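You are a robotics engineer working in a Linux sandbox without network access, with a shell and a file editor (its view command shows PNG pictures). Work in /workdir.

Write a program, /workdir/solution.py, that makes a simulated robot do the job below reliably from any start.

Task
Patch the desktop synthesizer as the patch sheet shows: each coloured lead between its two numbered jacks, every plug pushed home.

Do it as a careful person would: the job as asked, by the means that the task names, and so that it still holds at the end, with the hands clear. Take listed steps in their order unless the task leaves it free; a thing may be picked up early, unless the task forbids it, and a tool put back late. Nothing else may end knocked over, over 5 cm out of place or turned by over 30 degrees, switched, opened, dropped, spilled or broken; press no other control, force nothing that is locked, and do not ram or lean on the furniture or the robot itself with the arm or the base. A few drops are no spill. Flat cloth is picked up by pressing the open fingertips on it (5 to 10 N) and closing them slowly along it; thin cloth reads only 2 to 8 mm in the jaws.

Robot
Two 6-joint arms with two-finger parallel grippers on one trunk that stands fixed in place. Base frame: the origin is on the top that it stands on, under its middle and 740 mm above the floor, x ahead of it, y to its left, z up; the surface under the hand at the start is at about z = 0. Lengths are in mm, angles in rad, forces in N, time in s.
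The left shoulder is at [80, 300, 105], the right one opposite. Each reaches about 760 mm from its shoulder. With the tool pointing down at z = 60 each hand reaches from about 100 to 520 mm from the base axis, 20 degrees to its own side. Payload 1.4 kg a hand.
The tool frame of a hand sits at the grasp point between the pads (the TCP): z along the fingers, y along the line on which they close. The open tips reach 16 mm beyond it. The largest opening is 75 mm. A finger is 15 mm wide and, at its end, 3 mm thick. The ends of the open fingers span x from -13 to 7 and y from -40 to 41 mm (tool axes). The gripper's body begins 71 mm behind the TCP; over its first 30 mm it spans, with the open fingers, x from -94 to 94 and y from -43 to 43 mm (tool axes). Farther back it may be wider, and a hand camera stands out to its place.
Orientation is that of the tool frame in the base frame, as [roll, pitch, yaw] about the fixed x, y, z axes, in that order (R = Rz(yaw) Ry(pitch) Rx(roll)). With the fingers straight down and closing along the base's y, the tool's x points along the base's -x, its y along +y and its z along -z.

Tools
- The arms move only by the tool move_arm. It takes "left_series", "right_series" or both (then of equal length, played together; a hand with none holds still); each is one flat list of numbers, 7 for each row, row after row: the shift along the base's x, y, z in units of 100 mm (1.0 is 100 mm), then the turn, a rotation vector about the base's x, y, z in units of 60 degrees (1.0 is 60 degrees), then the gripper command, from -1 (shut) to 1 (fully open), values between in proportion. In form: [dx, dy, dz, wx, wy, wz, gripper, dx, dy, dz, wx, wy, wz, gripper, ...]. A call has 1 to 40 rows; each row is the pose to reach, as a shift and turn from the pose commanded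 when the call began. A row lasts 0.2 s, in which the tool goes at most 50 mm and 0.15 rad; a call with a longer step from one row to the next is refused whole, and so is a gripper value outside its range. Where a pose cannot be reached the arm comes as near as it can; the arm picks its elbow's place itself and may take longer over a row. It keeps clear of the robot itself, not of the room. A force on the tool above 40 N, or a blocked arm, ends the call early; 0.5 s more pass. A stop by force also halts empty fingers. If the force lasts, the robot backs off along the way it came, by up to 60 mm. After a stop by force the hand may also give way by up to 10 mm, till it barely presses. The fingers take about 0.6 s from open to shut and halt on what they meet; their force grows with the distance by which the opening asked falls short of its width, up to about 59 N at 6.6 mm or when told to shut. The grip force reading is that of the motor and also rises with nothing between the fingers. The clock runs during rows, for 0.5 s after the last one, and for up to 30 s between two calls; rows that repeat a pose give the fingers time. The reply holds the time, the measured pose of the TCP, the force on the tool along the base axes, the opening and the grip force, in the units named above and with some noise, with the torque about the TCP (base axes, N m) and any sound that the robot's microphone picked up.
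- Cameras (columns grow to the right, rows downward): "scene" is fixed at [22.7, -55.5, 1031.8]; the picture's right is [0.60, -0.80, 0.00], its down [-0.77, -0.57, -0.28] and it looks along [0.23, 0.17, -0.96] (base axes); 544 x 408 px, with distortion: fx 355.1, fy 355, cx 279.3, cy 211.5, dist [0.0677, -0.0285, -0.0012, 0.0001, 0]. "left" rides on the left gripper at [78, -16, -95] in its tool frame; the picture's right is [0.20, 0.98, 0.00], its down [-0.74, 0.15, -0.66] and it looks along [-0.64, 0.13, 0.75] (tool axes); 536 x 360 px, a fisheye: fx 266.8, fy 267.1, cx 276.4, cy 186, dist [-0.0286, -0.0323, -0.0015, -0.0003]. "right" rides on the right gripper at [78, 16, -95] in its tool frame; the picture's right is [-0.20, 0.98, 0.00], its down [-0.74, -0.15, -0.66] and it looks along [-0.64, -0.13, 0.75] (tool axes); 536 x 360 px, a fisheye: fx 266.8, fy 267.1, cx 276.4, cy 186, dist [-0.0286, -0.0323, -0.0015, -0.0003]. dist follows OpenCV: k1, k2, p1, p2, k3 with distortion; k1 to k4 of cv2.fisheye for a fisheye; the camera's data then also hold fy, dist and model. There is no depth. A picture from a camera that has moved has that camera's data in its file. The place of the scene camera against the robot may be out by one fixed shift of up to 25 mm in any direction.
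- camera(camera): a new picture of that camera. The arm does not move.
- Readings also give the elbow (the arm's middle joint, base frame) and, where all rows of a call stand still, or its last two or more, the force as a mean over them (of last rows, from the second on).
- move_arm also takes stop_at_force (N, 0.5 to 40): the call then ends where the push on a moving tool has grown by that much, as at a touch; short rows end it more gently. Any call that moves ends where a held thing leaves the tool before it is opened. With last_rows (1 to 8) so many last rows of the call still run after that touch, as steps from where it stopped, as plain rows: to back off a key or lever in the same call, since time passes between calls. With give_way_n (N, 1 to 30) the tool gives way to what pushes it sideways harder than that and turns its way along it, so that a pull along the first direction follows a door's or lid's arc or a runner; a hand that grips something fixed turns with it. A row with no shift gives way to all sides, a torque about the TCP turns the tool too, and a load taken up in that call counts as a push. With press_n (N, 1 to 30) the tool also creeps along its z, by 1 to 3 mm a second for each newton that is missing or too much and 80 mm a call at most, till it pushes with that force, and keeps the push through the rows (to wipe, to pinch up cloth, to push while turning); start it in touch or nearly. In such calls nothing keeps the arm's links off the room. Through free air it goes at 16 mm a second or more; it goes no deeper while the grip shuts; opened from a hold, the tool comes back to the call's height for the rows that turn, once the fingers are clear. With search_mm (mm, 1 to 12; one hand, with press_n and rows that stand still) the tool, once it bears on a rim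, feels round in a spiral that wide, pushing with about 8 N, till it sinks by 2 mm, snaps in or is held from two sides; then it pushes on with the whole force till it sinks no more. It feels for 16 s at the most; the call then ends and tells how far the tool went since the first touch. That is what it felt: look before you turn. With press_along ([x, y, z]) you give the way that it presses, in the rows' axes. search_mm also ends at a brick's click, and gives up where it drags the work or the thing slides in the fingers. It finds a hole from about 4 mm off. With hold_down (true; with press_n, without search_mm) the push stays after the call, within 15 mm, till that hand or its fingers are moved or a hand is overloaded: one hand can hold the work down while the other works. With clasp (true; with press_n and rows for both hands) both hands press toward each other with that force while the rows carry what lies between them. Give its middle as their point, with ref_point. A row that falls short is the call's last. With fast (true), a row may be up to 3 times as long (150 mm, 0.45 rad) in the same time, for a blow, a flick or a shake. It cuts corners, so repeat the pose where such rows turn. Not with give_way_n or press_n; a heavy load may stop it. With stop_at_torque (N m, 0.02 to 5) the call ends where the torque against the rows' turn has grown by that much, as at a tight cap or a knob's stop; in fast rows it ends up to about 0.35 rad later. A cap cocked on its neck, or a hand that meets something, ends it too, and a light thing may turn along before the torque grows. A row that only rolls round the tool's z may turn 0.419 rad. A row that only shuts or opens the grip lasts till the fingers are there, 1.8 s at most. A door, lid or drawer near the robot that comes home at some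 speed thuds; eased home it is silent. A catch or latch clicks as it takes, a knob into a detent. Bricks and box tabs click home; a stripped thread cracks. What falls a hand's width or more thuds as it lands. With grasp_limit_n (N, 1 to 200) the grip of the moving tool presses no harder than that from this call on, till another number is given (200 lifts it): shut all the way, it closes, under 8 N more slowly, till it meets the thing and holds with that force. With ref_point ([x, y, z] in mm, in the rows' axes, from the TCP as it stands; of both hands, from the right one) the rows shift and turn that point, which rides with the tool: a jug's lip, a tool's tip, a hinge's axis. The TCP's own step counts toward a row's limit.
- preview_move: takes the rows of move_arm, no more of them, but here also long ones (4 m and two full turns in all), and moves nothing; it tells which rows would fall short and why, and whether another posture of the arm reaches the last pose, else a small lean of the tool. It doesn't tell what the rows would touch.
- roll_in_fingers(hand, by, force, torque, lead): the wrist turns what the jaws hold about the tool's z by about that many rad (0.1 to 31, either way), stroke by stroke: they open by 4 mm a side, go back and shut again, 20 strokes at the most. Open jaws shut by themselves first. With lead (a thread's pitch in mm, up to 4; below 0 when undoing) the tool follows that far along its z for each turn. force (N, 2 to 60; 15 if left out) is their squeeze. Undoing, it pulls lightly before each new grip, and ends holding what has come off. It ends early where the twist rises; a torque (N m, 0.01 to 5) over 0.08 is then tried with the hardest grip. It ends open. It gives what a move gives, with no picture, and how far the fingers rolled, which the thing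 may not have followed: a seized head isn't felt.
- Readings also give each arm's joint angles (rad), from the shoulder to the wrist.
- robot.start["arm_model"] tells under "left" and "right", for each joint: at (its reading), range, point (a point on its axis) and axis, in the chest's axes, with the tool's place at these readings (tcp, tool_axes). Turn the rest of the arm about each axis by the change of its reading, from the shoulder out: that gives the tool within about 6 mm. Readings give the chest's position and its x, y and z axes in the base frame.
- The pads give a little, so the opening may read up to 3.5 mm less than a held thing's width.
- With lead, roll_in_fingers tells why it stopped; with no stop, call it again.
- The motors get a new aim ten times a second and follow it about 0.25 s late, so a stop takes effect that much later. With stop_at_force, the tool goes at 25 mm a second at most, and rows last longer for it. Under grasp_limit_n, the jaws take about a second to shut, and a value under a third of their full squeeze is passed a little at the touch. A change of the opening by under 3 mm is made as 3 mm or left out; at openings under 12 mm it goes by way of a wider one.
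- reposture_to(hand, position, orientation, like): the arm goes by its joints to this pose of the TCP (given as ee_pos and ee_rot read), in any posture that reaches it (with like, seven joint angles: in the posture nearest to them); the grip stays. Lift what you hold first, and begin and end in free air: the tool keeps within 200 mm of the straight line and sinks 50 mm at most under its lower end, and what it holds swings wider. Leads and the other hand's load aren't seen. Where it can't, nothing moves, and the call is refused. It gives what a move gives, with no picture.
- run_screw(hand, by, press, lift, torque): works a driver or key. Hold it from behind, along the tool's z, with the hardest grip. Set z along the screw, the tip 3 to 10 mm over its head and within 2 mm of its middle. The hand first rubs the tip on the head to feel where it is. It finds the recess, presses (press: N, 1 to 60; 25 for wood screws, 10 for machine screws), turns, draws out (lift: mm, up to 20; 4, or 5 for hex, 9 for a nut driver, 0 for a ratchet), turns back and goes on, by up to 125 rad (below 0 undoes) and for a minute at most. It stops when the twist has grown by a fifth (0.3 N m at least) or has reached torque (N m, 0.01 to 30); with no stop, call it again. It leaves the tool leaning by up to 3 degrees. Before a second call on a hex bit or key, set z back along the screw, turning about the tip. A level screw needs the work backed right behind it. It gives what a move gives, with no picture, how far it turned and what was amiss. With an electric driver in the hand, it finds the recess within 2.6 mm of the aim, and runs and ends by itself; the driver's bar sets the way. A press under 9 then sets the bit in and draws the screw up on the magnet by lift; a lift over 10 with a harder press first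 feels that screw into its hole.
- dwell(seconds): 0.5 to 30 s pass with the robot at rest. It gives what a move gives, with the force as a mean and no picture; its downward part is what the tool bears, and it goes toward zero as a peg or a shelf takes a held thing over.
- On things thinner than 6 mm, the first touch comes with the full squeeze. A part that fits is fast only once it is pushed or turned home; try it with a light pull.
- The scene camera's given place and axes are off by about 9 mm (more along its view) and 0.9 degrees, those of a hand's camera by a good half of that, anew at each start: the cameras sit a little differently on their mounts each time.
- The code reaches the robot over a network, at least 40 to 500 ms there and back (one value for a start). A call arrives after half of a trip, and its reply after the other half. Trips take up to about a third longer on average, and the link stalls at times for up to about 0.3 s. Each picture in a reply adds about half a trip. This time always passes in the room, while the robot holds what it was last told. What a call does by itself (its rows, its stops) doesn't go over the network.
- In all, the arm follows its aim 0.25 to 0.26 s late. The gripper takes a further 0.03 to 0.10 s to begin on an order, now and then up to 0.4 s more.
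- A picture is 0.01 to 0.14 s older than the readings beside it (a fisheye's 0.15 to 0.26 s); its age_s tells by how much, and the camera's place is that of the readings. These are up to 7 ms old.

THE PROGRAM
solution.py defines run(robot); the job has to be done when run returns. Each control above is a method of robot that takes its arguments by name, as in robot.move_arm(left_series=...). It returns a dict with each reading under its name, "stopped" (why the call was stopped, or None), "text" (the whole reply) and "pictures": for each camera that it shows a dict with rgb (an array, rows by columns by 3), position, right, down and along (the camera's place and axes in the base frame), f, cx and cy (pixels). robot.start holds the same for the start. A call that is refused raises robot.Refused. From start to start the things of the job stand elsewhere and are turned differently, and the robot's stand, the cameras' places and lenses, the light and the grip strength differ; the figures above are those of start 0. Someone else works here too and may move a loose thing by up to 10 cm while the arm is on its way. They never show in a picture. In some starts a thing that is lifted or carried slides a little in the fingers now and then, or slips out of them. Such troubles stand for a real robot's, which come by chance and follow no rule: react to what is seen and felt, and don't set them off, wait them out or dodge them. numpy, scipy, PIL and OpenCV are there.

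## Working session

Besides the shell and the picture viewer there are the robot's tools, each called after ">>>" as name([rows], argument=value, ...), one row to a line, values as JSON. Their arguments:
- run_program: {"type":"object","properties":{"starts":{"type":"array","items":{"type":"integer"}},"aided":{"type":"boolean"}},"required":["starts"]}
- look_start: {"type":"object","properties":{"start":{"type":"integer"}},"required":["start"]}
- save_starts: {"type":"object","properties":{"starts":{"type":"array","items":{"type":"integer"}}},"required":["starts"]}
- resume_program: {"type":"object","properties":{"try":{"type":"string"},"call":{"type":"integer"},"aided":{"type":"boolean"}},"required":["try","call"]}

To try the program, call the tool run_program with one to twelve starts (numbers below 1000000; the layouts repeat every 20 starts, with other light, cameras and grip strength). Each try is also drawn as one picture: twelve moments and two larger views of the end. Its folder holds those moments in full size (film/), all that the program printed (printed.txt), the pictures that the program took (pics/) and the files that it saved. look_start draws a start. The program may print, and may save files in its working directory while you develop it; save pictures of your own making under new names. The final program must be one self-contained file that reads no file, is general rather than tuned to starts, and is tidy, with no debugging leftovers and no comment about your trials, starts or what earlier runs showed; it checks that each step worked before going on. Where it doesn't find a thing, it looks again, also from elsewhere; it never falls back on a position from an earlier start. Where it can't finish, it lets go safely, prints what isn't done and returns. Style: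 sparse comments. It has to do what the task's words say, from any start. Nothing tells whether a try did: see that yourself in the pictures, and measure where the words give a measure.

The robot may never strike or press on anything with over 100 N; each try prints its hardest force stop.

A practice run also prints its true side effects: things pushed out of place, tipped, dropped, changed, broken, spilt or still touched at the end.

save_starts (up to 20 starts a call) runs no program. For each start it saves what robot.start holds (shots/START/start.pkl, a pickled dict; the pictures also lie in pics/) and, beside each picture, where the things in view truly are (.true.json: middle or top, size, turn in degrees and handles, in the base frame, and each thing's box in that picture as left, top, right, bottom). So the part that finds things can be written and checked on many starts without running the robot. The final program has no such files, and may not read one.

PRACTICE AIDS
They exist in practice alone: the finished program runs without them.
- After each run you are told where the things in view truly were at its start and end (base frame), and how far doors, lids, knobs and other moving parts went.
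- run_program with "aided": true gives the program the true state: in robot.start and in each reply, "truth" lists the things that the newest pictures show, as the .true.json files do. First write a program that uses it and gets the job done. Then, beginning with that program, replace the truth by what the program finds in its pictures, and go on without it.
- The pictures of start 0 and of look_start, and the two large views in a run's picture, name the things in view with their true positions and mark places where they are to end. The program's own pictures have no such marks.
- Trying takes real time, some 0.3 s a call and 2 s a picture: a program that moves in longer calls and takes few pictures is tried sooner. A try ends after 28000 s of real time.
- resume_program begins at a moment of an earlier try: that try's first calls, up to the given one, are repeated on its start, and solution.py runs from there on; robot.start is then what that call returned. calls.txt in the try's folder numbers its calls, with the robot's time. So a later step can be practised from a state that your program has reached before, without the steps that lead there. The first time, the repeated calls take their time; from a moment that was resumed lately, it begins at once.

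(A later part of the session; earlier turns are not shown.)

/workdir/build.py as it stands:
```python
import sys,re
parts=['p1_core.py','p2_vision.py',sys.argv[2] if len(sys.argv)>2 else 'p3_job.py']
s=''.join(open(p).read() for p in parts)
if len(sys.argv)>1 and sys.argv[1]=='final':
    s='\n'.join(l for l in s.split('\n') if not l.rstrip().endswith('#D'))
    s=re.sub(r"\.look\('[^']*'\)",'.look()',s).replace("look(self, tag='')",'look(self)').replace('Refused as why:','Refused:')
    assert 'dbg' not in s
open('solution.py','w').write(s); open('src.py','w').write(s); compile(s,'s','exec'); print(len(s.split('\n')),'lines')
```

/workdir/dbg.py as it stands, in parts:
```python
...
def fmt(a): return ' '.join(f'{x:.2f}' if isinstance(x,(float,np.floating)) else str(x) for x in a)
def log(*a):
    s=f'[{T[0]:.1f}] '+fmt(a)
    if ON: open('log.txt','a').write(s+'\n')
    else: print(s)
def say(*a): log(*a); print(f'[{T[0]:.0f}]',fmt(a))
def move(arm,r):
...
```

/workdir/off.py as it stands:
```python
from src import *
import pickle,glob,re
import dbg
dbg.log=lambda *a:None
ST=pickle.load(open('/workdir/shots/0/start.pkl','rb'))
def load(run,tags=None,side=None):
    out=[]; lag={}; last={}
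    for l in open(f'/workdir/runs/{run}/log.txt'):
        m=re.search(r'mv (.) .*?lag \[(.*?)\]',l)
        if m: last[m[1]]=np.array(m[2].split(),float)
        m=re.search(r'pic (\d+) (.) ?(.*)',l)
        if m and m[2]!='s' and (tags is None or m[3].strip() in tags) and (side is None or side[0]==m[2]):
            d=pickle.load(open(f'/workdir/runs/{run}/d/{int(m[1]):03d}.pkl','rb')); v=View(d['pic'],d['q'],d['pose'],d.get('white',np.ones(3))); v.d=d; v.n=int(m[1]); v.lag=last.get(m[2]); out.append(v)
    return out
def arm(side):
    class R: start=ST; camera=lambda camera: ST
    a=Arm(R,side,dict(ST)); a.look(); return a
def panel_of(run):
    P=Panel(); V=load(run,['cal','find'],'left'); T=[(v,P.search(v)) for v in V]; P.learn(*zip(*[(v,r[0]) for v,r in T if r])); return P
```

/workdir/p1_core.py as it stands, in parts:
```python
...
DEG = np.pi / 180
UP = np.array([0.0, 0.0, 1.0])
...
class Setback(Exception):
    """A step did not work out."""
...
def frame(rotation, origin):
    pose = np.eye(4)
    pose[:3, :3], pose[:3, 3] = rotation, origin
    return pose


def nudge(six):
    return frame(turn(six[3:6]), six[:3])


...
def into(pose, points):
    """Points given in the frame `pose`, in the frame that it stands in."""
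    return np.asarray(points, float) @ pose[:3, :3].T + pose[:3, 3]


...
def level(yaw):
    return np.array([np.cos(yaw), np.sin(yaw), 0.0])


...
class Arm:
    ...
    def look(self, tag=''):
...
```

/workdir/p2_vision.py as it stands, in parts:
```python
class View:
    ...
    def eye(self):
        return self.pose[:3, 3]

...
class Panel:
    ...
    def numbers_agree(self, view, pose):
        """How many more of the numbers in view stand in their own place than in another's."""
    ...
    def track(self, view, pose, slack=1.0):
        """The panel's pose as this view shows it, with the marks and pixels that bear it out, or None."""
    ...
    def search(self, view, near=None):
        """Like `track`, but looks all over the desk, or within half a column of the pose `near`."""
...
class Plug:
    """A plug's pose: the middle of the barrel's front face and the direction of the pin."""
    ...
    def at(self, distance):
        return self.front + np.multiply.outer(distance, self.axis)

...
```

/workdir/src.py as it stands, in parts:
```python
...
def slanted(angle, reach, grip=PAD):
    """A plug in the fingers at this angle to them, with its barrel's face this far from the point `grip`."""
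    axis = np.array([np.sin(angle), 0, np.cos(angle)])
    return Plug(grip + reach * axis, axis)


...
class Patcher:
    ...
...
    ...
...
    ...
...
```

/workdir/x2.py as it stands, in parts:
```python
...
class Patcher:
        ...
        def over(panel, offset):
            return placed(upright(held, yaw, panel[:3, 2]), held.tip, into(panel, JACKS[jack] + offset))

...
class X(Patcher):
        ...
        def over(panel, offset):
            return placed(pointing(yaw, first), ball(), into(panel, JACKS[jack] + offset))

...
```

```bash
        arm.white = arm.white * paper_tint(views, arm.panel)
        if len(self.panel.marks) == len(JACKS):
            tracked = [(view, self.panel.track(view, arm.panel)) for view in views]
            self.panel.learn(*zip(*[(view, result[0]) for view, result in tracked if result]))
        return True

    def read_patch(self, arm):
        for yaw, tilt, distance in ((-20, 62, 170), (-35, 68, 140), (-8, 55, 190), (-25, 72, 110)):
            goal = aimed(into(arm.panel, [BACK + 150, 0, 110]), arm.outward * yaw * DEG, tilt * DEG, distance)
            if self.patch is None and arm.solve(goal) is not None and arm.move(goal):
                self.patch = read_sheet(arm.look('sheet'), arm.panel)
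        dbg.log('patch', self.patch)  #D

    def locate(self, arm, view):
        """The panel's pose in this view, or None; the arm's own idea of it follows."""
        result = self.panel.track(view, arm.panel)
        if result:
            arm.panel = frame(turn([0, 0, heading(result[0][:3, 0])]), result[0][:3, 3])
        return result and result[0]

    def relocate(self, arm):
        pose = self.overview(arm)[1][0]
        arm.panel = frame(turn([0, 0, heading(pose[:3, 0])]), pose[:3, 3])

    def sight(self, arm, tag):
        view = arm.look(tag)
        panel = self.locate(arm, view)
        if panel is None:
            raise Setback('the panel is not where it was')
        return view, panel

    def overlook(self, arm, x, y):
        """A pose from which the camera looks down on this place, given in the panel's frame."""
        point = into(arm.panel, [x, y, MAT + BARREL_RADIUS])
        distances = (135, 145, 150, 150) if abs(y) > CHEEK + 50 else (175, 175, 190, 200)
        for tilt, distance in zip((3, 12, 25, 38), distances):
            for share in (0, 0.6, 1):
                goal = aimed(point, share * arm.bearing(point), tilt * DEG, distance)
                if arm.solve(goal) is not None:
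                    return goal
        return None

    def park(self, arm):
        arm.opening = self.OPENING
        goal = self.overlook(arm, -45, arm.outward * 300)
        if goal is not None:
            self.travel(arm, goal)

    def travel(self, arm, goal):
        """With the empty hand to `goal`; from over the panel by way of its front, where no leads stand."""
        here = out_of(arm.panel, arm.pose[:3, 3])
        there = out_of(arm.panel, goal[:3, 3])
        way = []
        if abs(here[1]) < CHEEK < abs(there[1]) and self.home:
            point = into(arm.panel, [FRONT - 15, np.sign(there[1]) * (CHEEK + 15), 130])
            way = [frame(pointing(0.3 * arm.bearing(point), 15 * DEG), point)]
        return arm.move(*[pose for pose in way if arm.solve(pose) is not None], goal)

    def sort_leads(self):
        """Pairs of an arm and a colour that lies on its side, those next to the synthesizer first."""
        found = {}
        for arm in self.arms:
            view = arm.look('mat')
            for colour in self.patch:
                plugs = [plug for plug in self.loose_plugs(arm, view, colour) if plug.middle[2] < PANEL_HEIGHT - 10][:2]
                if plugs:
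                    distance = np.mean([abs(out_of(arm.panel, plug.middle)[1]) for plug in plugs])
                    found.setdefault(colour, []).append((sum(plug.score for plug in plugs), distance, arm.side, arm))
        leads = []
        for colour, jacks in self.patch.items():
            nearer = self.arms[int(sum(JACKS[jack][1] for jack in jacks) < 0)]
            _, distance, _, arm = max(found.get(colour, [(0, np.inf, '', nearer)]))
            leads.append((distance, colour, arm))
        dbg.log('leads', [(int(min(d, 999)), c, a.side) for d, c, a in sorted(leads)])  #D
        return [(arm, colour) for _, colour, arm in sorted(leads)]

    def room(self, arm, points, plug_height=45):
        """How far these points keep from the synthesizer, its knobs and the plugs that stand in it."""
        boxes = [([FRONT, -CHEEK, -80], [BACK, CHEEK, 0]), ([58, -160, 0], [80, 160, 18])]
        boxes += [(JACKS[jack] - [7, 7, 0], JACKS[jack] + [7, 7, plug_height]) for jack in self.panel.filled]
        low, high = np.array(boxes, float).transpose(1, 0, 2)
        local = out_of(arm.panel, points)[:, None]
        beyond = np.maximum(low - local, local - high)
        return np.min(np.linalg.norm(np.maximum(beyond, 0), axis=-1) + np.minimum(beyond.max(-1), 0))

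    # Finding and picking up a plug

    def loose_plugs(self, arm, view, colour):
        def floor(points):
            height = arm.panel[2, 3]
            raised = view.eye + (points - view.eye) * (view.eye[2] - height) / (view.eye[2] - points[..., 2:])
            grazing = np.linalg.norm((points - view.eye)[..., :2], axis=-1) > 1.5 * (view.eye[2] - points[..., 2])
            useless = grazing | (out_of(arm.panel, points)[..., 0] > BACK + 100)
            return np.where(useless, np.nan, np.where(over_panel(out_of(arm.panel, raised)), height, height + MAT))

        known = [into(arm.panel, JACKS[jack] + BARREL / 2 * UP) for jack in self.panel.filled] + self.phantoms
        plugs = []
        for plug in spot_plugs(view, colour, floor):
            on_panel = over_panel(out_of(arm.panel, plug.middle))
            taken = any(np.linalg.norm(np.cross(place - view.eye, unit(plug.middle - view.eye))) < 11 for place in known)
            if plug.score > 0.45: dbg.log('   plug', colour, out_of(arm.panel, plug.middle), int(heading(-plug.axis) / DEG), int(-plug.axis[2] / DEG), float(plug.score), 'taken' * taken)  #D
            if plug.score > (0.86 if on_panel else 0.7) and not taken:
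                plugs.append((on_panel, plug))
        return [plug for _, plug in sorted(plugs, key=lambda pair: pair[0])]

    def find(self, arm, colour):
        """A view and a loose plug in it.  Of two, the one at the back: its lead then drags the other one least."""
        arm.opening = self.OPENING
        places = [(-45, 300), (-30, 400), (-70, 200), (-30, 90), (60, 300), (-90, -20), (-20, -110)]
        for index, (x, y) in enumerate(places):
            goal = self.overlook(arm, x, arm.outward * y)
            if goal is None or not self.travel(arm, goal):
                continue
            view = arm.look('seek')
            if self.locate(arm, view) is None and index == 0:
                self.relocate(arm)
                self.park(arm)
                view = arm.look('seek')
            plugs = self.loose_plugs(arm, view, colour)
            if plugs:
                alike = [plug for plug in plugs[:2] if abs(plug.middle[2] - plugs[0].middle[2]) < 20
                         and plug.score > plugs[0].score - 0.25]
                return view, max(alike[:2 - list(self.panel.filled.values()).count(colour)], key=lambda p: p.middle[0])
        raise Setback('its plug was not found')

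    def grasp_pose(self, arm, plug, back):
        """A pose that takes the plug at a handy slant and keeps clear of the synthesizer, and the way out of it."""
        yaw, dip, shell = heading(-plug.axis), -np.arcsin(plug.axis[2]), hand_shell(arm, self.OPENING)
        options = []
        for tilt in np.arange(-25, 31, 4) * DEG:
            slant = (tilt - dip) / DEG + 90
            for roll in np.arange(-36, 37, 4):
                rolled = turn(roll * DEG * plug.axis)
                pose = placed(rolled @ pointing(yaw, tilt), PAD, plug.at(-back))
                squeeze = max(0, 6 - self.room(arm, into(pose, shell)))
                options.append((((slant - 60) / 14) ** 2 + (roll / 12) ** 2 + (squeeze / 2) ** 2, pose, rolled @ UP, slant, roll, squeeze))
        for _, pose, out, *info in sorted(options, key=lambda option: option[0])[:120]:
            if arm.solve(pose) is not None and arm.solve(shifted(pose, 38 * out)) is not None:
                dbg.log('   grasp', np.array(info))  #D
                return pose, out
        raise Setback('its plug lies out of reach')

    def pick(self, arm, colour, view, plug, back):
        grasp, out = self.grasp_pose(arm, plug, back)
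        arm.go(shifted(grasp, 38 * out))
        near = arm.look('near')
        seen = fit_plug([near], plug, np.cross(UP, plug.axis), np.array([4, 4, 4, 6, 5]), colour)
        if seen.score < 0.75:
            others = [other for other in self.loose_plugs(arm, near, colour) if np.linalg.norm(other.middle - plug.middle) < 45]
            seen = max([seen] + others, key=lambda other: other.score)
        middle, gap = crossing(view.eye, plug.middle, near.eye, seen.middle)
        dbg.log('   near', seen.middle, int(heading(-seen.axis) / DEG), int(-seen.axis[2] / DEG), float(seen.score), 'cross', middle, float(gap))  #D
        if seen.score < 0.55:
            self.phantoms.append(plug.middle)
            raise Setback('its plug is not where it seemed')
        sized = seen.middle + 3 * unit(near.eye - seen.middle)
        middle = (middle + sized) / 2 if gap < 4 and np.linalg.norm(middle - sized) < 10 else sized
        flat = seen.axis[2] > -0.17
        axis = unit(seen.axis * [1, 1, 0 if flat else 0.9])
        plug = Plug(middle + BARREL / 2 * axis, axis)
        self.spot = plug
        self.locate(arm, near)
        grasp, out = self.grasp_pose(arm, plug, back)
        arm.go(shifted(grasp, 18 * out), straight=True, pace=15)
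        arm.move(shifted(grasp, (-9 if flat else -4) * out), straight=True, pace=8, free=False)
        dbg.log('   down', flat, arm.pose[:3, 3] - grasp[:3, 3])  #D
        arm.grip(0, rows=4, grasp_limit_n=200)
        dbg.log('   shut', arm.pose[:3, 3] - grasp[:3, 3], arm.width)  #D
        if not 10 < arm.width < 15.5:
            raise Setback('the grasp missed')
        held = plug.moved(np.linalg.inv(arm.pose))
        grip = PAD - UP * (0 if flat else np.clip(PAD[2] - held.at(-back)[2], 0, 8))
        guess = slanted(np.arctan2(held.axis[0], held.axis[2]), (held.front - grip) @ held.axis, grip)
        self.load = Load(arm, colour, guess, 1 if flat else 2)
        arm.go(arm.raised(shifted(arm.pose, 15 * out), 25), straight=True, pace=25, free=False)
        if self.load.see(arm.look('held')) < 0.4:
            raise Setback('the fingers hold something else')

    def lay_down(self, arm):
        """Put a held plug back beside the synthesizer, and lift the open hand clear."""
        load, self.load = self.load, None
        if load is not None and 10 < arm.width < 16:
            x, y, _ = out_of(arm.panel, self.spot.middle)
            if abs(y) < CHEEK + 25:
                x, y = -60, arm.outward * (CHEEK + 80)
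            point = into(arm.panel, [x, np.sign(y) * max(abs(y), CHEEK + 65), MAT + BARREL_RADIUS + 3])
            tilt = np.clip(load.slant - 90 * DEG, -20 * DEG, 30 * DEG)
            point[2] += (load.reach + PIN) * max(0, np.cos(tilt - load.slant))
            rest = placed(pointing(-arm.outward * 15 * DEG, tilt), PAD, point)
            if arm.solve(rest) is not None:
                arm.rise(170)
                arm.move(arm.raised(rest, 90), pace=25)
                arm.move(rest, straight=True, pace=20)
        arm.grip(self.OPENING, grasp_limit_n=200)
        arm.rise(150)

    # Plugging in

    def stance(self, arm, jack, ball, slant):
        """A heading for the hand at this jack, its tilt when the tip lands and its tilt for the push."""
        hole, shell = into(arm.panel, JACKS[jack]), hand_shell(arm, 20)
        sight_line = np.linspace(arm.mount[:3, 3], ball, 16)[:-2]
        options = []
        for yaw in np.arange(-80, 81, 8) * DEG:
            for first in np.clip(slant - np.array([28, 34, 22]) * DEG, 15 * DEG, 44 * DEG):
                landing = placed(pointing(yaw, first), ball, hole)
                for last in np.array([15, 22, 30]) * DEG:
                    push = placed(pointing(yaw, last), PAD, hole + 18 * UP)
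                    room = min(self.room(arm, into(pose, shell)) for pose in (landing, push))
                    sight = self.room(arm, into(landing, sight_line), 80)
                    cost = ((yaw - 0.3 * arm.bearing(hole)) / (25 * DEG)) ** 2 + (max(0, 6 - room) / 2) ** 2
                    cost += (max(0, 7 - sight) / 6) ** 2 + abs(slant - 28 * DEG - first) / (12 * DEG) + last / (8 * DEG)
                    options.append((cost, yaw, first, last, landing, push))
        for _, yaw, first, last, landing, push in sorted(options, key=lambda option: option[0]):
            poses = shifted(landing, 25 * UP), shifted(landing, -5 * UP), shifted(push, 35 * UP), shifted(push, -6 * UP)
            if all(arm.solve(pose, 5 * DEG) is not None for pose in poses):
                dbg.log('stance', np.degrees([yaw, first, last]), float(_))  #D
                return yaw, first, last
        raise Setback('the jack is out of reach')

    def touchdown(self, arm, q, ball, panel):
        """How far the shoulder must turn to bring the tip to the panel, where it lands, and the shoulder's lever."""
        drop = 0.0
        for _ in range(3):
            there = q + drop * np.eye(6)[1]
            point = into(arm.pose_at(there), ball)
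            lever = -arm.chain.jacobian(there + arm.offsets, point)[:3, 1] @ panel[:3, 2]
            drop += (out_of(panel, point)[2] - PIN_RADIUS) / lever
        return drop, out_of(panel, into(arm.pose_at(q + drop * np.eye(6)[1]), ball)), lever

    def line_up(self, arm, ball, panel, target):
        """Trim the wrist till lowering the shoulder alone would land the tip on the target."""
        trims = np.eye(6)[3:5] * 0.01
        for _ in range(6):
            landing = self.touchdown(arm, arm.q, ball, panel)[1]
            miss = (target - landing)[:2]
            if np.linalg.norm(miss) < 0.6:
                break
            effects = np.array([(self.touchdown(arm, arm.q + trim, ball, panel)[1] - landing)[:2] for trim in trims])
            arm.follow([arm.q + np.clip(np.linalg.solve(effects.T, miss), -10, 10) @ trims], hold=0)
        dbg.log('   miss', miss, _)  #D

    def present(self, arm, load, jack):
        """Carry the plug to the jack and have a good look at it against the blank panel between two columns."""
        for _ in range(3):
            slant = load.slant
            if not -10 * DEG < slant < 100 * DEG or load.reach < 8 or load.grip[2] > 15:
                raise Setback('the plug sits badly in the fingers')
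            yaw, first, last = self.stance(arm, jack, load.ball, slant)
            rotation, shell = pointing(yaw, first), np.vstack([hand_shell(arm, 14), load.plug.at(np.arange(-45, 30, 7))])
            sight = unit(rotation @ (arm.mount[:3, 3] - load.ball))
            poses = [placed(rotation, load.ball, into(arm.panel, JACKS[jack] + [0, side * arm.outward * 21, 0])
                            + 18 * sight / sight[2]) for side in (1, -1)]
            show = max(poses, key=lambda pose: min(self.room(arm, into(pose, shell), 70), 10))
            if over_panel(out_of(arm.panel, arm.pose[:3, 3])) and np.linalg.norm(arm.pose[:3, 3] - show[:3, 3]) < 70:
                arm.go(arm.raised(show, 15), show, straight=True, pace=20)
            else:
                lift = 95 if self.home else 70
                arm.go(arm.raised(arm.pose, max(lift + 55 - arm.pose[2, 3], 10)), arm.raised(show, lift), show)
            view, panel = self.sight(arm, 'show')
            load.see(view)
            if abs(load.slant - slant) < 10 * DEG:
                break
        return yaw, first, last, panel

    def land(self, arm, load, jack, yaw, tilt, panel):
        """Set the pin's end into the jack's mouth.  Returns the panel's pose."""
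        ahead, aside = level(yaw), level(yaw + 90 * DEG)
        for trial, shift in enumerate((0, 0, 1.2, -1.2, 0)):
            hover = placed(pointing(yaw, tilt), load.ball, into(panel, JACKS[jack] + 10 * UP))
            way = [shifted(arm.pose, 5 * UP)] * (trial > 0) + [shifted(hover, 5 * UP), hover]
            arm.go(*way, straight=True, pace=12, free=trial == 0)
            view, panel = self.sight(arm, 'hover')
            load.see(view)
            self.line_up(arm, load.ball, panel, JACKS[jack] + (0.7 * ahead + shift * aside) @ panel[:3, :3])
            drop, _, lever = self.touchdown(arm, arm.q, load.ball, panel)
            shoulder = np.eye(6)[1] / lever
            arm.follow(list(arm.q + np.outer(np.linspace(0.3, 1, 4) * (drop * lever + 8), shoulder)), free=False)
            dbg.log('   touch', out_of(panel, into(arm.pose, load.ball)) - JACKS[jack], arm.force)  #D
            # Rubbing to and fro drops the tip into the mouth; the last pull would drag it off anywhere else.
            rubs = [(0, 0)] + [(2.3, 0)] * 2 + [(-2.3, 0)] * 2 + [(2.3, 1)] * 2 + [(-2.3, 1.5)] * 2 + [(0, 2.5), (0, 3.5)]
            ball = into(arm.pose, load.ball)
            arm.follow([arm.q + 1.5 * shoulder] * len(rubs), free=False,
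                       loads=[(ball, side * aside - back * ahead - 3.5 * UP) for side, back in rubs])
            view, panel = self.sight(arm, 'land')
            eye, ball = (out_of(panel, point) - JACKS[jack] for point in (view.eye, into(arm.pose, load.ball)))
            sight = unit(ball - eye)
            miss = np.linalg.norm(np.cross(eye + 0.5 * UP, sight))
            dbg.log('landed', load.colour, jack, ball, 'across', eye - (eye @ sight) * sight, float(miss)); dbg.mark(view, [into(panel, JACKS[jack]), into(arm.pose, load.ball)], (255, 0, 0))  #D
            if miss < 1.3 + 0.2 * trial and ball[2] < 5:
                return panel
            if miss > 2 and arm.width > 10:
                load.distance = (eye[2] - 2.4) / -sight[2]
        raise Setback("the pin did not find the jack's mouth")

    def swing_upright(self, arm, load, jack, yaw, tilt, panel):
        """With the tip in the jack's mouth, let the plug turn in a light grip till it sinks in."""
        hole, normal, start, grip = into(panel, JACKS[jack]), panel[:3, 2], arm.pose, load.grip
        lever = into(start, grip) - hole
        length, press = np.linalg.norm(lever), 5.5
        goal = turn(np.cross(UP, normal)) @ pointing(yaw, tilt)
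        lead = -0.8 * np.clip((load.slant - tilt) / (30 * DEG), -1, 1) * level(yaw)
        arm.snapped = False
        arm.grip(0, rows=1, grasp_limit_n=2.5)
        path, loads = [arm.q], []
        for part in np.linspace(0.1, 1, 10):
            way = unit((1 - part) * lever / length + part * normal)
            rotation = turn(part * turn_vector(goal @ start[:3, :3].T)) @ start[:3, :3]
            path.append(arm.nearest(placed(rotation, grip, hole + length * way), path[-1]))
            loads.append((hole + length * way, lead - press * way))
        arm.follow(path[1:], free=False, loads=loads)
        for _ in range(6):
            view = arm.look('arc')
            tracked = self.locate(arm, view)
            panel = panel if tracked is None else tracked
            hole = into(panel, JACKS[jack])
            height = (into(arm.pose, grip) - hole) @ normal
            astray = into(arm.pose, grip) - hole - height * normal
            dbg.log('   arc', astray, 'depth', float(length - height), 'stand', np.array(self.standing(view, panel, jack, load.colour)))  #D
            if length - height > 8 or arm.width < 10:
                break
            lead = lead - 0.15 * astray
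            point = hole + (height - (6 if np.linalg.norm(astray) < 5 else 2)) * normal
            arm.follow([arm.nearest(placed(goal, grip, point), arm.q)] * 2, free=False,
                       loads=[(point, lead - press * normal)] * 2)
        return panel

    def push(self, arm, grip, jack, panel):
        """Grip firmly and push down the jack's axis, harder and harder, till the plug snaps home."""
        hole, normal = into(panel, JACKS[jack]), panel[:3, 2]
        arm.grip(0, rows=1, grasp_limit_n=30)
        rotation = arm.pose[:3, :3]
        for force in (7, 13, 18, 23, 28):
            if arm.snapped or arm.width < 10:
                break
            height = (into(arm.pose, grip) - hole) @ normal
            point = hole + max(height - 7, 8) * normal
            q = arm.nearest(placed(rotation, grip, point), arm.q)
            if not arm.follow([q] * 3, free=False, hold=0, loads=[(point, (less - force) * normal) for less in (3, 0, 0)]):
                break
            dbg.log('   push', force, into(arm.pose, grip) - hole, arm.force)  #D
        arm.command([arm.q + arm.sag] * 2)
        return arm.snapped

    def standing(self, view, panel, jack, colour):
        """How surely a plug of this colour stands in the jack (0 to 1), and how far proud."""
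        fits = [fit_plug([view], Plug(into(panel, JACKS[jack] + height * UP), -panel[:3, 2]),
                         np.cross(UP, view.pose[:3, 2]), np.array([5, 0.7, 0.7, 1.5, 1.5]), colour, STANDING)
                for height in (4, 18)]
        best = max(fits, key=lambda plug: plug.score)
        return best.score, max(0, out_of(panel, best.front)[2])

    def press_again(self, arm, colour, jack):
        """Take a standing plug afresh near its top and push it.  The hand starts open and close by."""
        yaw, _, tilt = self.stance(arm, jack, slanted(15 * DEG, 20).at(PIN), 15 * DEG)
        rotation = pointing(yaw, tilt)
        arm.go(placed(rotation, PAD, into(arm.panel, JACKS[jack] + 50 * UP)), straight=True, pace=15)
        view, panel = self.sight(arm, 'proud')
        trust, height = self.standing(view, panel, jack, colour)
        dbg.log('   proud', float(trust), float(height))  #D
        if trust < 0.35:
            return False
        arm.go(placed(rotation, PAD, into(panel, JACKS[jack] + (height + 24) * UP)), straight=True, pace=12)
        panel = self.sight(arm, 'regrip')[1]
        arm.snapped = False
        self.push(arm, PAD, jack, panel)
        arm.grip(self.OPENING, grasp_limit_n=200)
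        return True

    def retreat(self, arm):
        back = -unit(arm.pose[:3, 0] * [-1, -1, 0])
        arm.move(shifted(arm.pose, 30 * UP + 12 * back), arm.raised(shifted(arm.pose, 45 * back), 95),
                 straight=True, pace=25, free=False)

    def insert(self, arm, load, jack):
        """Returns whether the plug stands in the jack; if not, it is still in the fingers."""
        yaw, first, last, panel = self.present(arm, load, jack)
        panel = self.land(arm, load, jack, yaw, first, panel)
        panel = self.swing_upright(arm, load, jack, yaw, last, panel)
        if not self.push(arm, load.grip, jack, panel):
            view = arm.look('stuck')
            tracked = self.locate(arm, view)
            trust, height = self.standing(view, panel if tracked is None else tracked, jack, load.colour)
            dbg.log('   stuck', float(trust), float(height))  #D
            if trust < 0.5:
                # A light grip lifts a loose plug, but slides off one that the jack holds.
                arm.grip(0, rows=1, grasp_limit_n=3)
                arm.move(shifted(arm.pose, 40 * UP), straight=True, pace=12, free=False)
                if arm.width > 10:
                    arm.grip(0, rows=1, grasp_limit_n=200)
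                    load.see(arm.look('held'))
                    return False
        self.load, self.panel.filled[jack] = None, load.colour
        arm.grip(self.OPENING, grasp_limit_n=200)
        arm.look('let')  #D
        return True

    def connect(self, arm, colour, jack, trial):
        arm.snapped = False
        if jack in self.panel.filled:
            point = into(arm.panel, JACKS[jack] + [-40, 0, 125])
            arm.opening = self.OPENING
            arm.go(arm.raised(arm.pose, 30), frame(pointing(0.3 * arm.bearing(point), 20 * DEG), point))
        else:
            view, plug = self.find(arm, colour)
            dbg.log('PICK', colour, jack, out_of(arm.panel, plug.middle), int(heading(-plug.axis) / DEG), int(-plug.axis[2] / DEG))  #D
            self.pick(arm, colour, view, plug, (21, 17, 24)[trial % 3])
            if not any(self.insert(arm, self.load, jack) for _ in range(3)):
                raise Setback('the plug would not stand up')
        for _ in range(2):
            if not arm.snapped and not self.press_again(arm, colour, jack):
                del self.panel.filled[jack]
                break
        if arm.snapped:
            self.home.add(jack)
        self.retreat(arm)
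        dbg.log('IN', colour, jack, arm.snapped)  #D

    def persist(self, arm, colour, jack):
        self.phantoms = []
        for trial in range(4):
            if jack in self.home:
                break
            try:
                self.connect(arm, colour, jack, trial)
            except (Setback, self.robot.Refused) as why:
                dbg.say('SETBACK', colour, jack, why); dbg.scene(self.robot, 'setback')  #D
                self.lay_down(arm)
                if 'panel' in str(why):
                    self.relocate(arm)
                if 'not found' in str(why):
                    break

    def inspect(self, arm):
        """Strike off the jacks on this side that are seen to be empty after all."""
        point = into(arm.panel, [FRONT - 10, arm.outward * 80, 125])
        goal = frame(pointing(0.3 * arm.bearing(point), 12 * DEG), point)
        if arm.solve(goal) is not None and arm.move(goal):
            view = arm.look('inspect')
            panel = self.locate(arm, view)
            for jack, colour in list(self.panel.filled.items()) if panel is not None else []:
                ring = self.panel.match(self.panel.flat(view, panel)[0], JACKS[jack], self.panel.ring)
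                dbg.log('   inspect', jack, colour, float(ring), np.array(self.standing(view, panel, jack, colour)))  #D
                if ring > 0.85 and self.standing(view, panel, jack, colour)[0] < 0.5:
                    del self.panel.filled[jack]
                    self.home.discard(jack)
        self.park(arm)

    def missing(self):
        return [(colour, jack) for colour, jacks in self.patch.items() for jack in jacks if jack not in self.home]

    def work(self):
        for arm in self.arms:
            arm.move(aimed(np.array([275, arm.outward * 320, 20]), 0, 10 * DEG, 150))
        for arm in self.arms:
            if not any(self.survey(arm) for _ in range(3)):
                raise Setback('the views of the panel do not agree')
            self.read_patch(arm)
            self.park(arm)
        if self.patch is None:
            raise Setback('the patch sheet could not be read')
        leads = self.sort_leads()
        for sweep in range(SWEEPS):
            for arm, colour in leads:
                if sweep == 2:
                    arm = self.arms[arm.outward > 0]
                jacks = [jack for jack in self.patch[colour] if jack not in self.home]
                for jack in sorted(jacks, key=lambda jack: -arm.outward * JACKS[jack][1]):
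                    self.persist(arm, colour, jack)
                if jacks:
                    self.park(arm)
                    dbg.scene(self.robot, colour)  #D
            for arm in self.arms:
                self.inspect(arm)
            if not self.missing():
                break


SWEEPS = 1


def run(robot):
    patcher = Patcher(robot)
    try:
        patcher.work()
    except (Setback, robot.Refused) as why:
        print('Not done:', why)
    if patcher.patch:
        for colour, jack in patcher.missing():
            print(f'Not done: the {colour} lead is not home in jack {jack}')
E
python - <<'E'
s=open('/workdir/p1_core.py').read()
s=s.replace("        self.offsets, self.mount, self.panel, self.white = np.zeros(6), None, None, np.ones(3)\n","        self.offsets, self.mount, self.given_mount = np.zeros(6), None, None\n        self.panel, self.white = None, np.ones(3)\n")
s=s.replace("""            self.mount = np.linalg.inv(self.chain.pose(self.q)) @ frame(turn(turn_vector(axes)), picture['position'])
""","""            self.mount = np.linalg.inv(self.chain.pose(self.q)) @ frame(turn(turn_vector(axes)), picture['position'])
            self.given_mount = self.mount
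""")
open('/workdir/p1_core.py','w').write(s)
E
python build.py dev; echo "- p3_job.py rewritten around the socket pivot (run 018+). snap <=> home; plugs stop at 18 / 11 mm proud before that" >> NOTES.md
```

```text
1341 lines
```

```bash
cd /workdir; cat > /tmp/p1.py <<'E'
import sys; sys.path.insert(0,'/workdir')
from off import *
import time
np.set_printoptions(precision=1,suppress=True,linewidth=200)
class R:
    start=ST; Refused=KeyError
    def camera(camera): return ST
dbg.log=lambda *a: print('     ',*a) if a[0].strip() in('grasp','stance') else None
P=Patcher(R)
for a in P.arms: a.look()
for sx,sy in [(270,0),(270,100),(270,-100),(320,100),(320,-50)]:
    print('synth',sx,sy)
    for a in P.arms: a.panel=frame(np.eye(3),[sx,sy,50])
    P.panel.filled={}
    for side,x,y,z,hd,dip in [(0,26,225,-35,0,0),(0,-56,240,-26,-60,17),(1,-55,-217,-27,0,17),(0,-40,200,-40,0,0),(0,26,399,-35,0,0),(1,26,-401,-35,0,0),(1,-12,-282,-35,30,0)]:
        a=P.arms[side]; ax=-level(hd*DEG)*np.cos(dip*DEG)-UP*np.sin(dip*DEG)
        t=time.time()
        try: print((side,x,y,hd,dip),end=''); P.grasp_pose(a,Plug(into(a.panel,[x,y,z])+16*ax,ax),21)
        except Setback as e: print('   ',e)
    if sy==100 or sy==-100:
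      for side,j in [(0,12),(0,13),(1,7),(1,14),(0,10),(0,5),(1,15),(1,3),(0,9),(0,11),(1,8),(1,16),(0,1),(0,2)]:
        t=time.time(); print(j,end=''); P.stance(P.arms[side],j,slanted(65*DEG,21).at(26.5),65*DEG); P.panel.filled[j]='x'
    print(time.time()-t)
run='014_start0'; PP=panel_of(run)
V=load(run,['seek','show'])
for v in V[-12:]:
    t=time.time(); r=PP.track(v,v.d['panel']); r2=PP.track(v,v.d['panel']@nudge(np.r_[0,42,0,0,0,0])); s=PP.search(v)
    print(v.d['tag'],r and (len(r[1]),PP.numbers_agree(v,r[0])),r2 and len(r2[1]),s and (s[0][:3,3]-v.d['panel'][:3,3],PP.numbers_agree(v,s[0])),round(time.time()-t,1))
E
python /tmp/p1.py
```

```text
synth 270 0
(0, 26, 225, 0, 0)         grasp [73.   8.   0.5]
(0, -56, 240, -60, 17)         grasp [68.   8.   0.2]
(1, -55, -217, 0, 17)         grasp [68. -8.  0.]
(0, -40, 200, 0, 0)         grasp [89.  16.  11.1]
(0, 26, 399, 0, 0)         grasp [65.  0.  0.]
(1, 26, -401, 0, 0)         grasp [65.  0.  0.]
(1, -12, -282, 30, 0)         grasp [69. -4.  0.]
0.05269002914428711
synth 270 100
(0, 26, 225, 0, 0)         grasp [73.   8.   0.5]
(0, -56, 240, -60, 17)         grasp [68.   8.   0.2]
(1, -55, -217, 0, 17)         grasp [68. -8.  0.]
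(0, -40, 200, 0, 0)         grasp [89.  16.  11.1]
(0, 26, 399, 0, 0)         grasp [65. -4.  0.]
(1, 26, -401, 0, 0)         grasp [65.  0.  0.]
(1, -12, -282, 30, 0)         grasp [69. -4.  0.]
12      stance [-16.  37.  15.] 1.8865367060952825
13      stance [-16.  37.  15.] 1.8762485357877328
7      stance [16. 37. 15.] 1.875634779273477
14      stance [16. 37. 15.] 1.8846275099421992
10      stance [-8. 37. 15.] 1.8750878630047405
5      stance [-24.  37.  15.] 2.078149677343244
15      stance [16. 37. 15.] 1.8784120839556697
3      stance [16. 37. 30.] 3.76318689607764
9      stance [-8. 37. 15.] 1.8908952256708096
11      stance [-8. 37. 15.] 1.8898882832521107
8      stance [16. 37. 15.] 1.8809927122928924
16      stance [16. 37. 15.] 1.8750927515252087
1      stance [ 8. 37. 15.] 2.1014272591716336
2      stance [ 8. 37. 15.] 2.218253317832505
0.2715945243835449
synth 270 -100
(0, 26, 225, 0, 0)         grasp [73.   8.   0.5]
(0, -56, 240, -60, 17)         grasp [68.   8.   0.2]
(1, -55, -217, 0, 17)         grasp [68. -8.  0.]
(0, -40, 200, 0, 0)         grasp [89.  16.  11.1]
(0, 26, 399, 0, 0)         grasp [65.  0.  0.]
(1, 26, -401, 0, 0)         grasp [65.  4.  0.]
(1, -12, -282, 30, 0)         grasp [69. -4.  0.]
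12      stance [-16.  37.  15.] 1.8921255085292723
13      stance [-16.  37.  15.] 1.9000317656719021
7      stance [ 8. 37. 15.] 1.8783388548611335
14      stance [ 8. 37. 15.] 1.8898882832521107
10      stance [-16.  37.  15.] 1.8784120839556697
5      stance [-24.  37.  22.] 2.810144306102658
15      stance [ 8. 37. 15.] 1.8750878630047405
3      stance [16. 37. 15.] 1.8791133378377514
9      stance [-16.  37.  15.] 1.8750927515252087
11      stance [-16.  37.  15.] 1.8846275099421992
8      stance [ 0. 37. 15.] 1.8979003872587406
16      stance [ 8. 37. 15.] 1.8908952256708096
1      stance [-24.  37.  15.] 2.0390705923411963
2      stance [-24.  37.  15.] 2.0002932773312203
0.2791597843170166
synth 320 100
(0, 26, 225, 0, 0)         grasp [73.   8.   0.5]
(0, -56, 240, -60, 17)         grasp [68.   8.   0.2]
(1, -55, -217, 0, 17)         grasp [68. -8.  0.]
(0, -40, 200, 0, 0)         grasp [89.  16.  11.1]
(0, 26, 399, 0, 0)         grasp [73. -4.  0.]
(1, 26, -401, 0, 0)         grasp [73.  0.  0.]
(1, -12, -282, 30, 0)         grasp [69. -4.  0.]
12      stance [-8. 37. 15.] 1.8920400853709913
13      stance [-16.  37.  15.] 1.8889290768860132
7      stance [16. 37. 15.] 1.8831775826901305
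14      stance [16. 37. 15.] 1.8755866450573364
10      stance [-8. 37. 15.] 1.8778851081730654
5      stance [-24.  37.  15.] 2.139923616989182
15      stance [16. 37. 15.] 1.875379841196492
3      stance [24. 37. 30.] 3.8183379601414207
9      stance [ 0. 37. 15.] 1.8986675380833844
11      stance [-8. 37. 15.] 1.8770781325410544
8      stance [16. 37. 15.] 1.8954816785943676
16      stance [16. 37. 15.] 1.880122933527402
1      stance [ 8. 37. 15.] 2.0778334733428703
2      stance [ 8. 37. 15.] 2.1707171902675304
0.22926568984985352
synth 320 -50
(0, 26, 225, 0, 0)         grasp [73.   8.   0.5]
(0, -56, 240, -60, 17)         grasp [68.   8.   0.2]
(1, -55, -217, 0, 17)         grasp [68. -8.  0.]
(0, -40, 200, 0, 0)         grasp [89.  16.  11.1]
(0, 26, 399, 0, 0)         grasp [73.  0.  0.]
(1, 26, -401, 0, 0)         grasp [73.  0.  0.]
(1, -12, -282, 30, 0)         grasp [69. -4.  0.]
0.0439610481262207
seek (9, 6) None (array([-3.6, -2.3, -1. ]), 6) 4.0
show (24, 10) None (array([-1.7,  0.2,  1.9]), 10) 3.9
seek (9, 6) None (array([-4.2,  3.7, -1.5]), 6) 3.6
show (16, 7) None (array([-2.9,  1.8,  0.1]), 7) 3.9
seek (9, 6) None (array([-3. ,  2.3, -0.3]), 6) 3.3
show (19, 6) None (array([-1.4, -0.7,  0.3]), 6) 3.6
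show (18, 5) None (array([-1.1, -1. ,  0.7]), 5) 3.6
seek (8, 5) None (array([-3. , -2.8, -1.8]), 5) 3.7
show (6, 4) None (array([-1.7, -1.6,  0.9]), 4) 3.4
show (6, 3) None (array([-0.3,  1. ,  2. ]), 3) 3.6
seek (9, 5) None (array([-2.9, -2.3, -1.1]), 5) 3.5
show (19, 12) None (array([-1.4, -0.3,  1.8]), 12) 3.6
```

```bash
cd /workdir; python - <<'E'
s=open('p3_job.py').read()
s=s.replace("""            if jack in self.home:
                break
            try:""","""            if jack in self.home:
                break
            if dbg.over(): raise Setback('cap')  #D
            try:""")
open('p3_job.py','w').write(s)
s=open('dbg.py').read()
s=s.replace("def say(*a): log(*a); print(f'[{T[0]:.0f}]',fmt(a))","FAILS=[0]; CAP=(6,1100)\ndef over(): return FAILS[0]>=CAP[0] or T[0]>CAP[1]\ndef say(*a): log(*a); print(f'[{T[0]:.0f}]',fmt(a)[:70]); FAILS[0]+=a[0]=='SETBACK'")
open('dbg.py','w').write(s)
E
python build.py dev
```

```text
1342 lines
```

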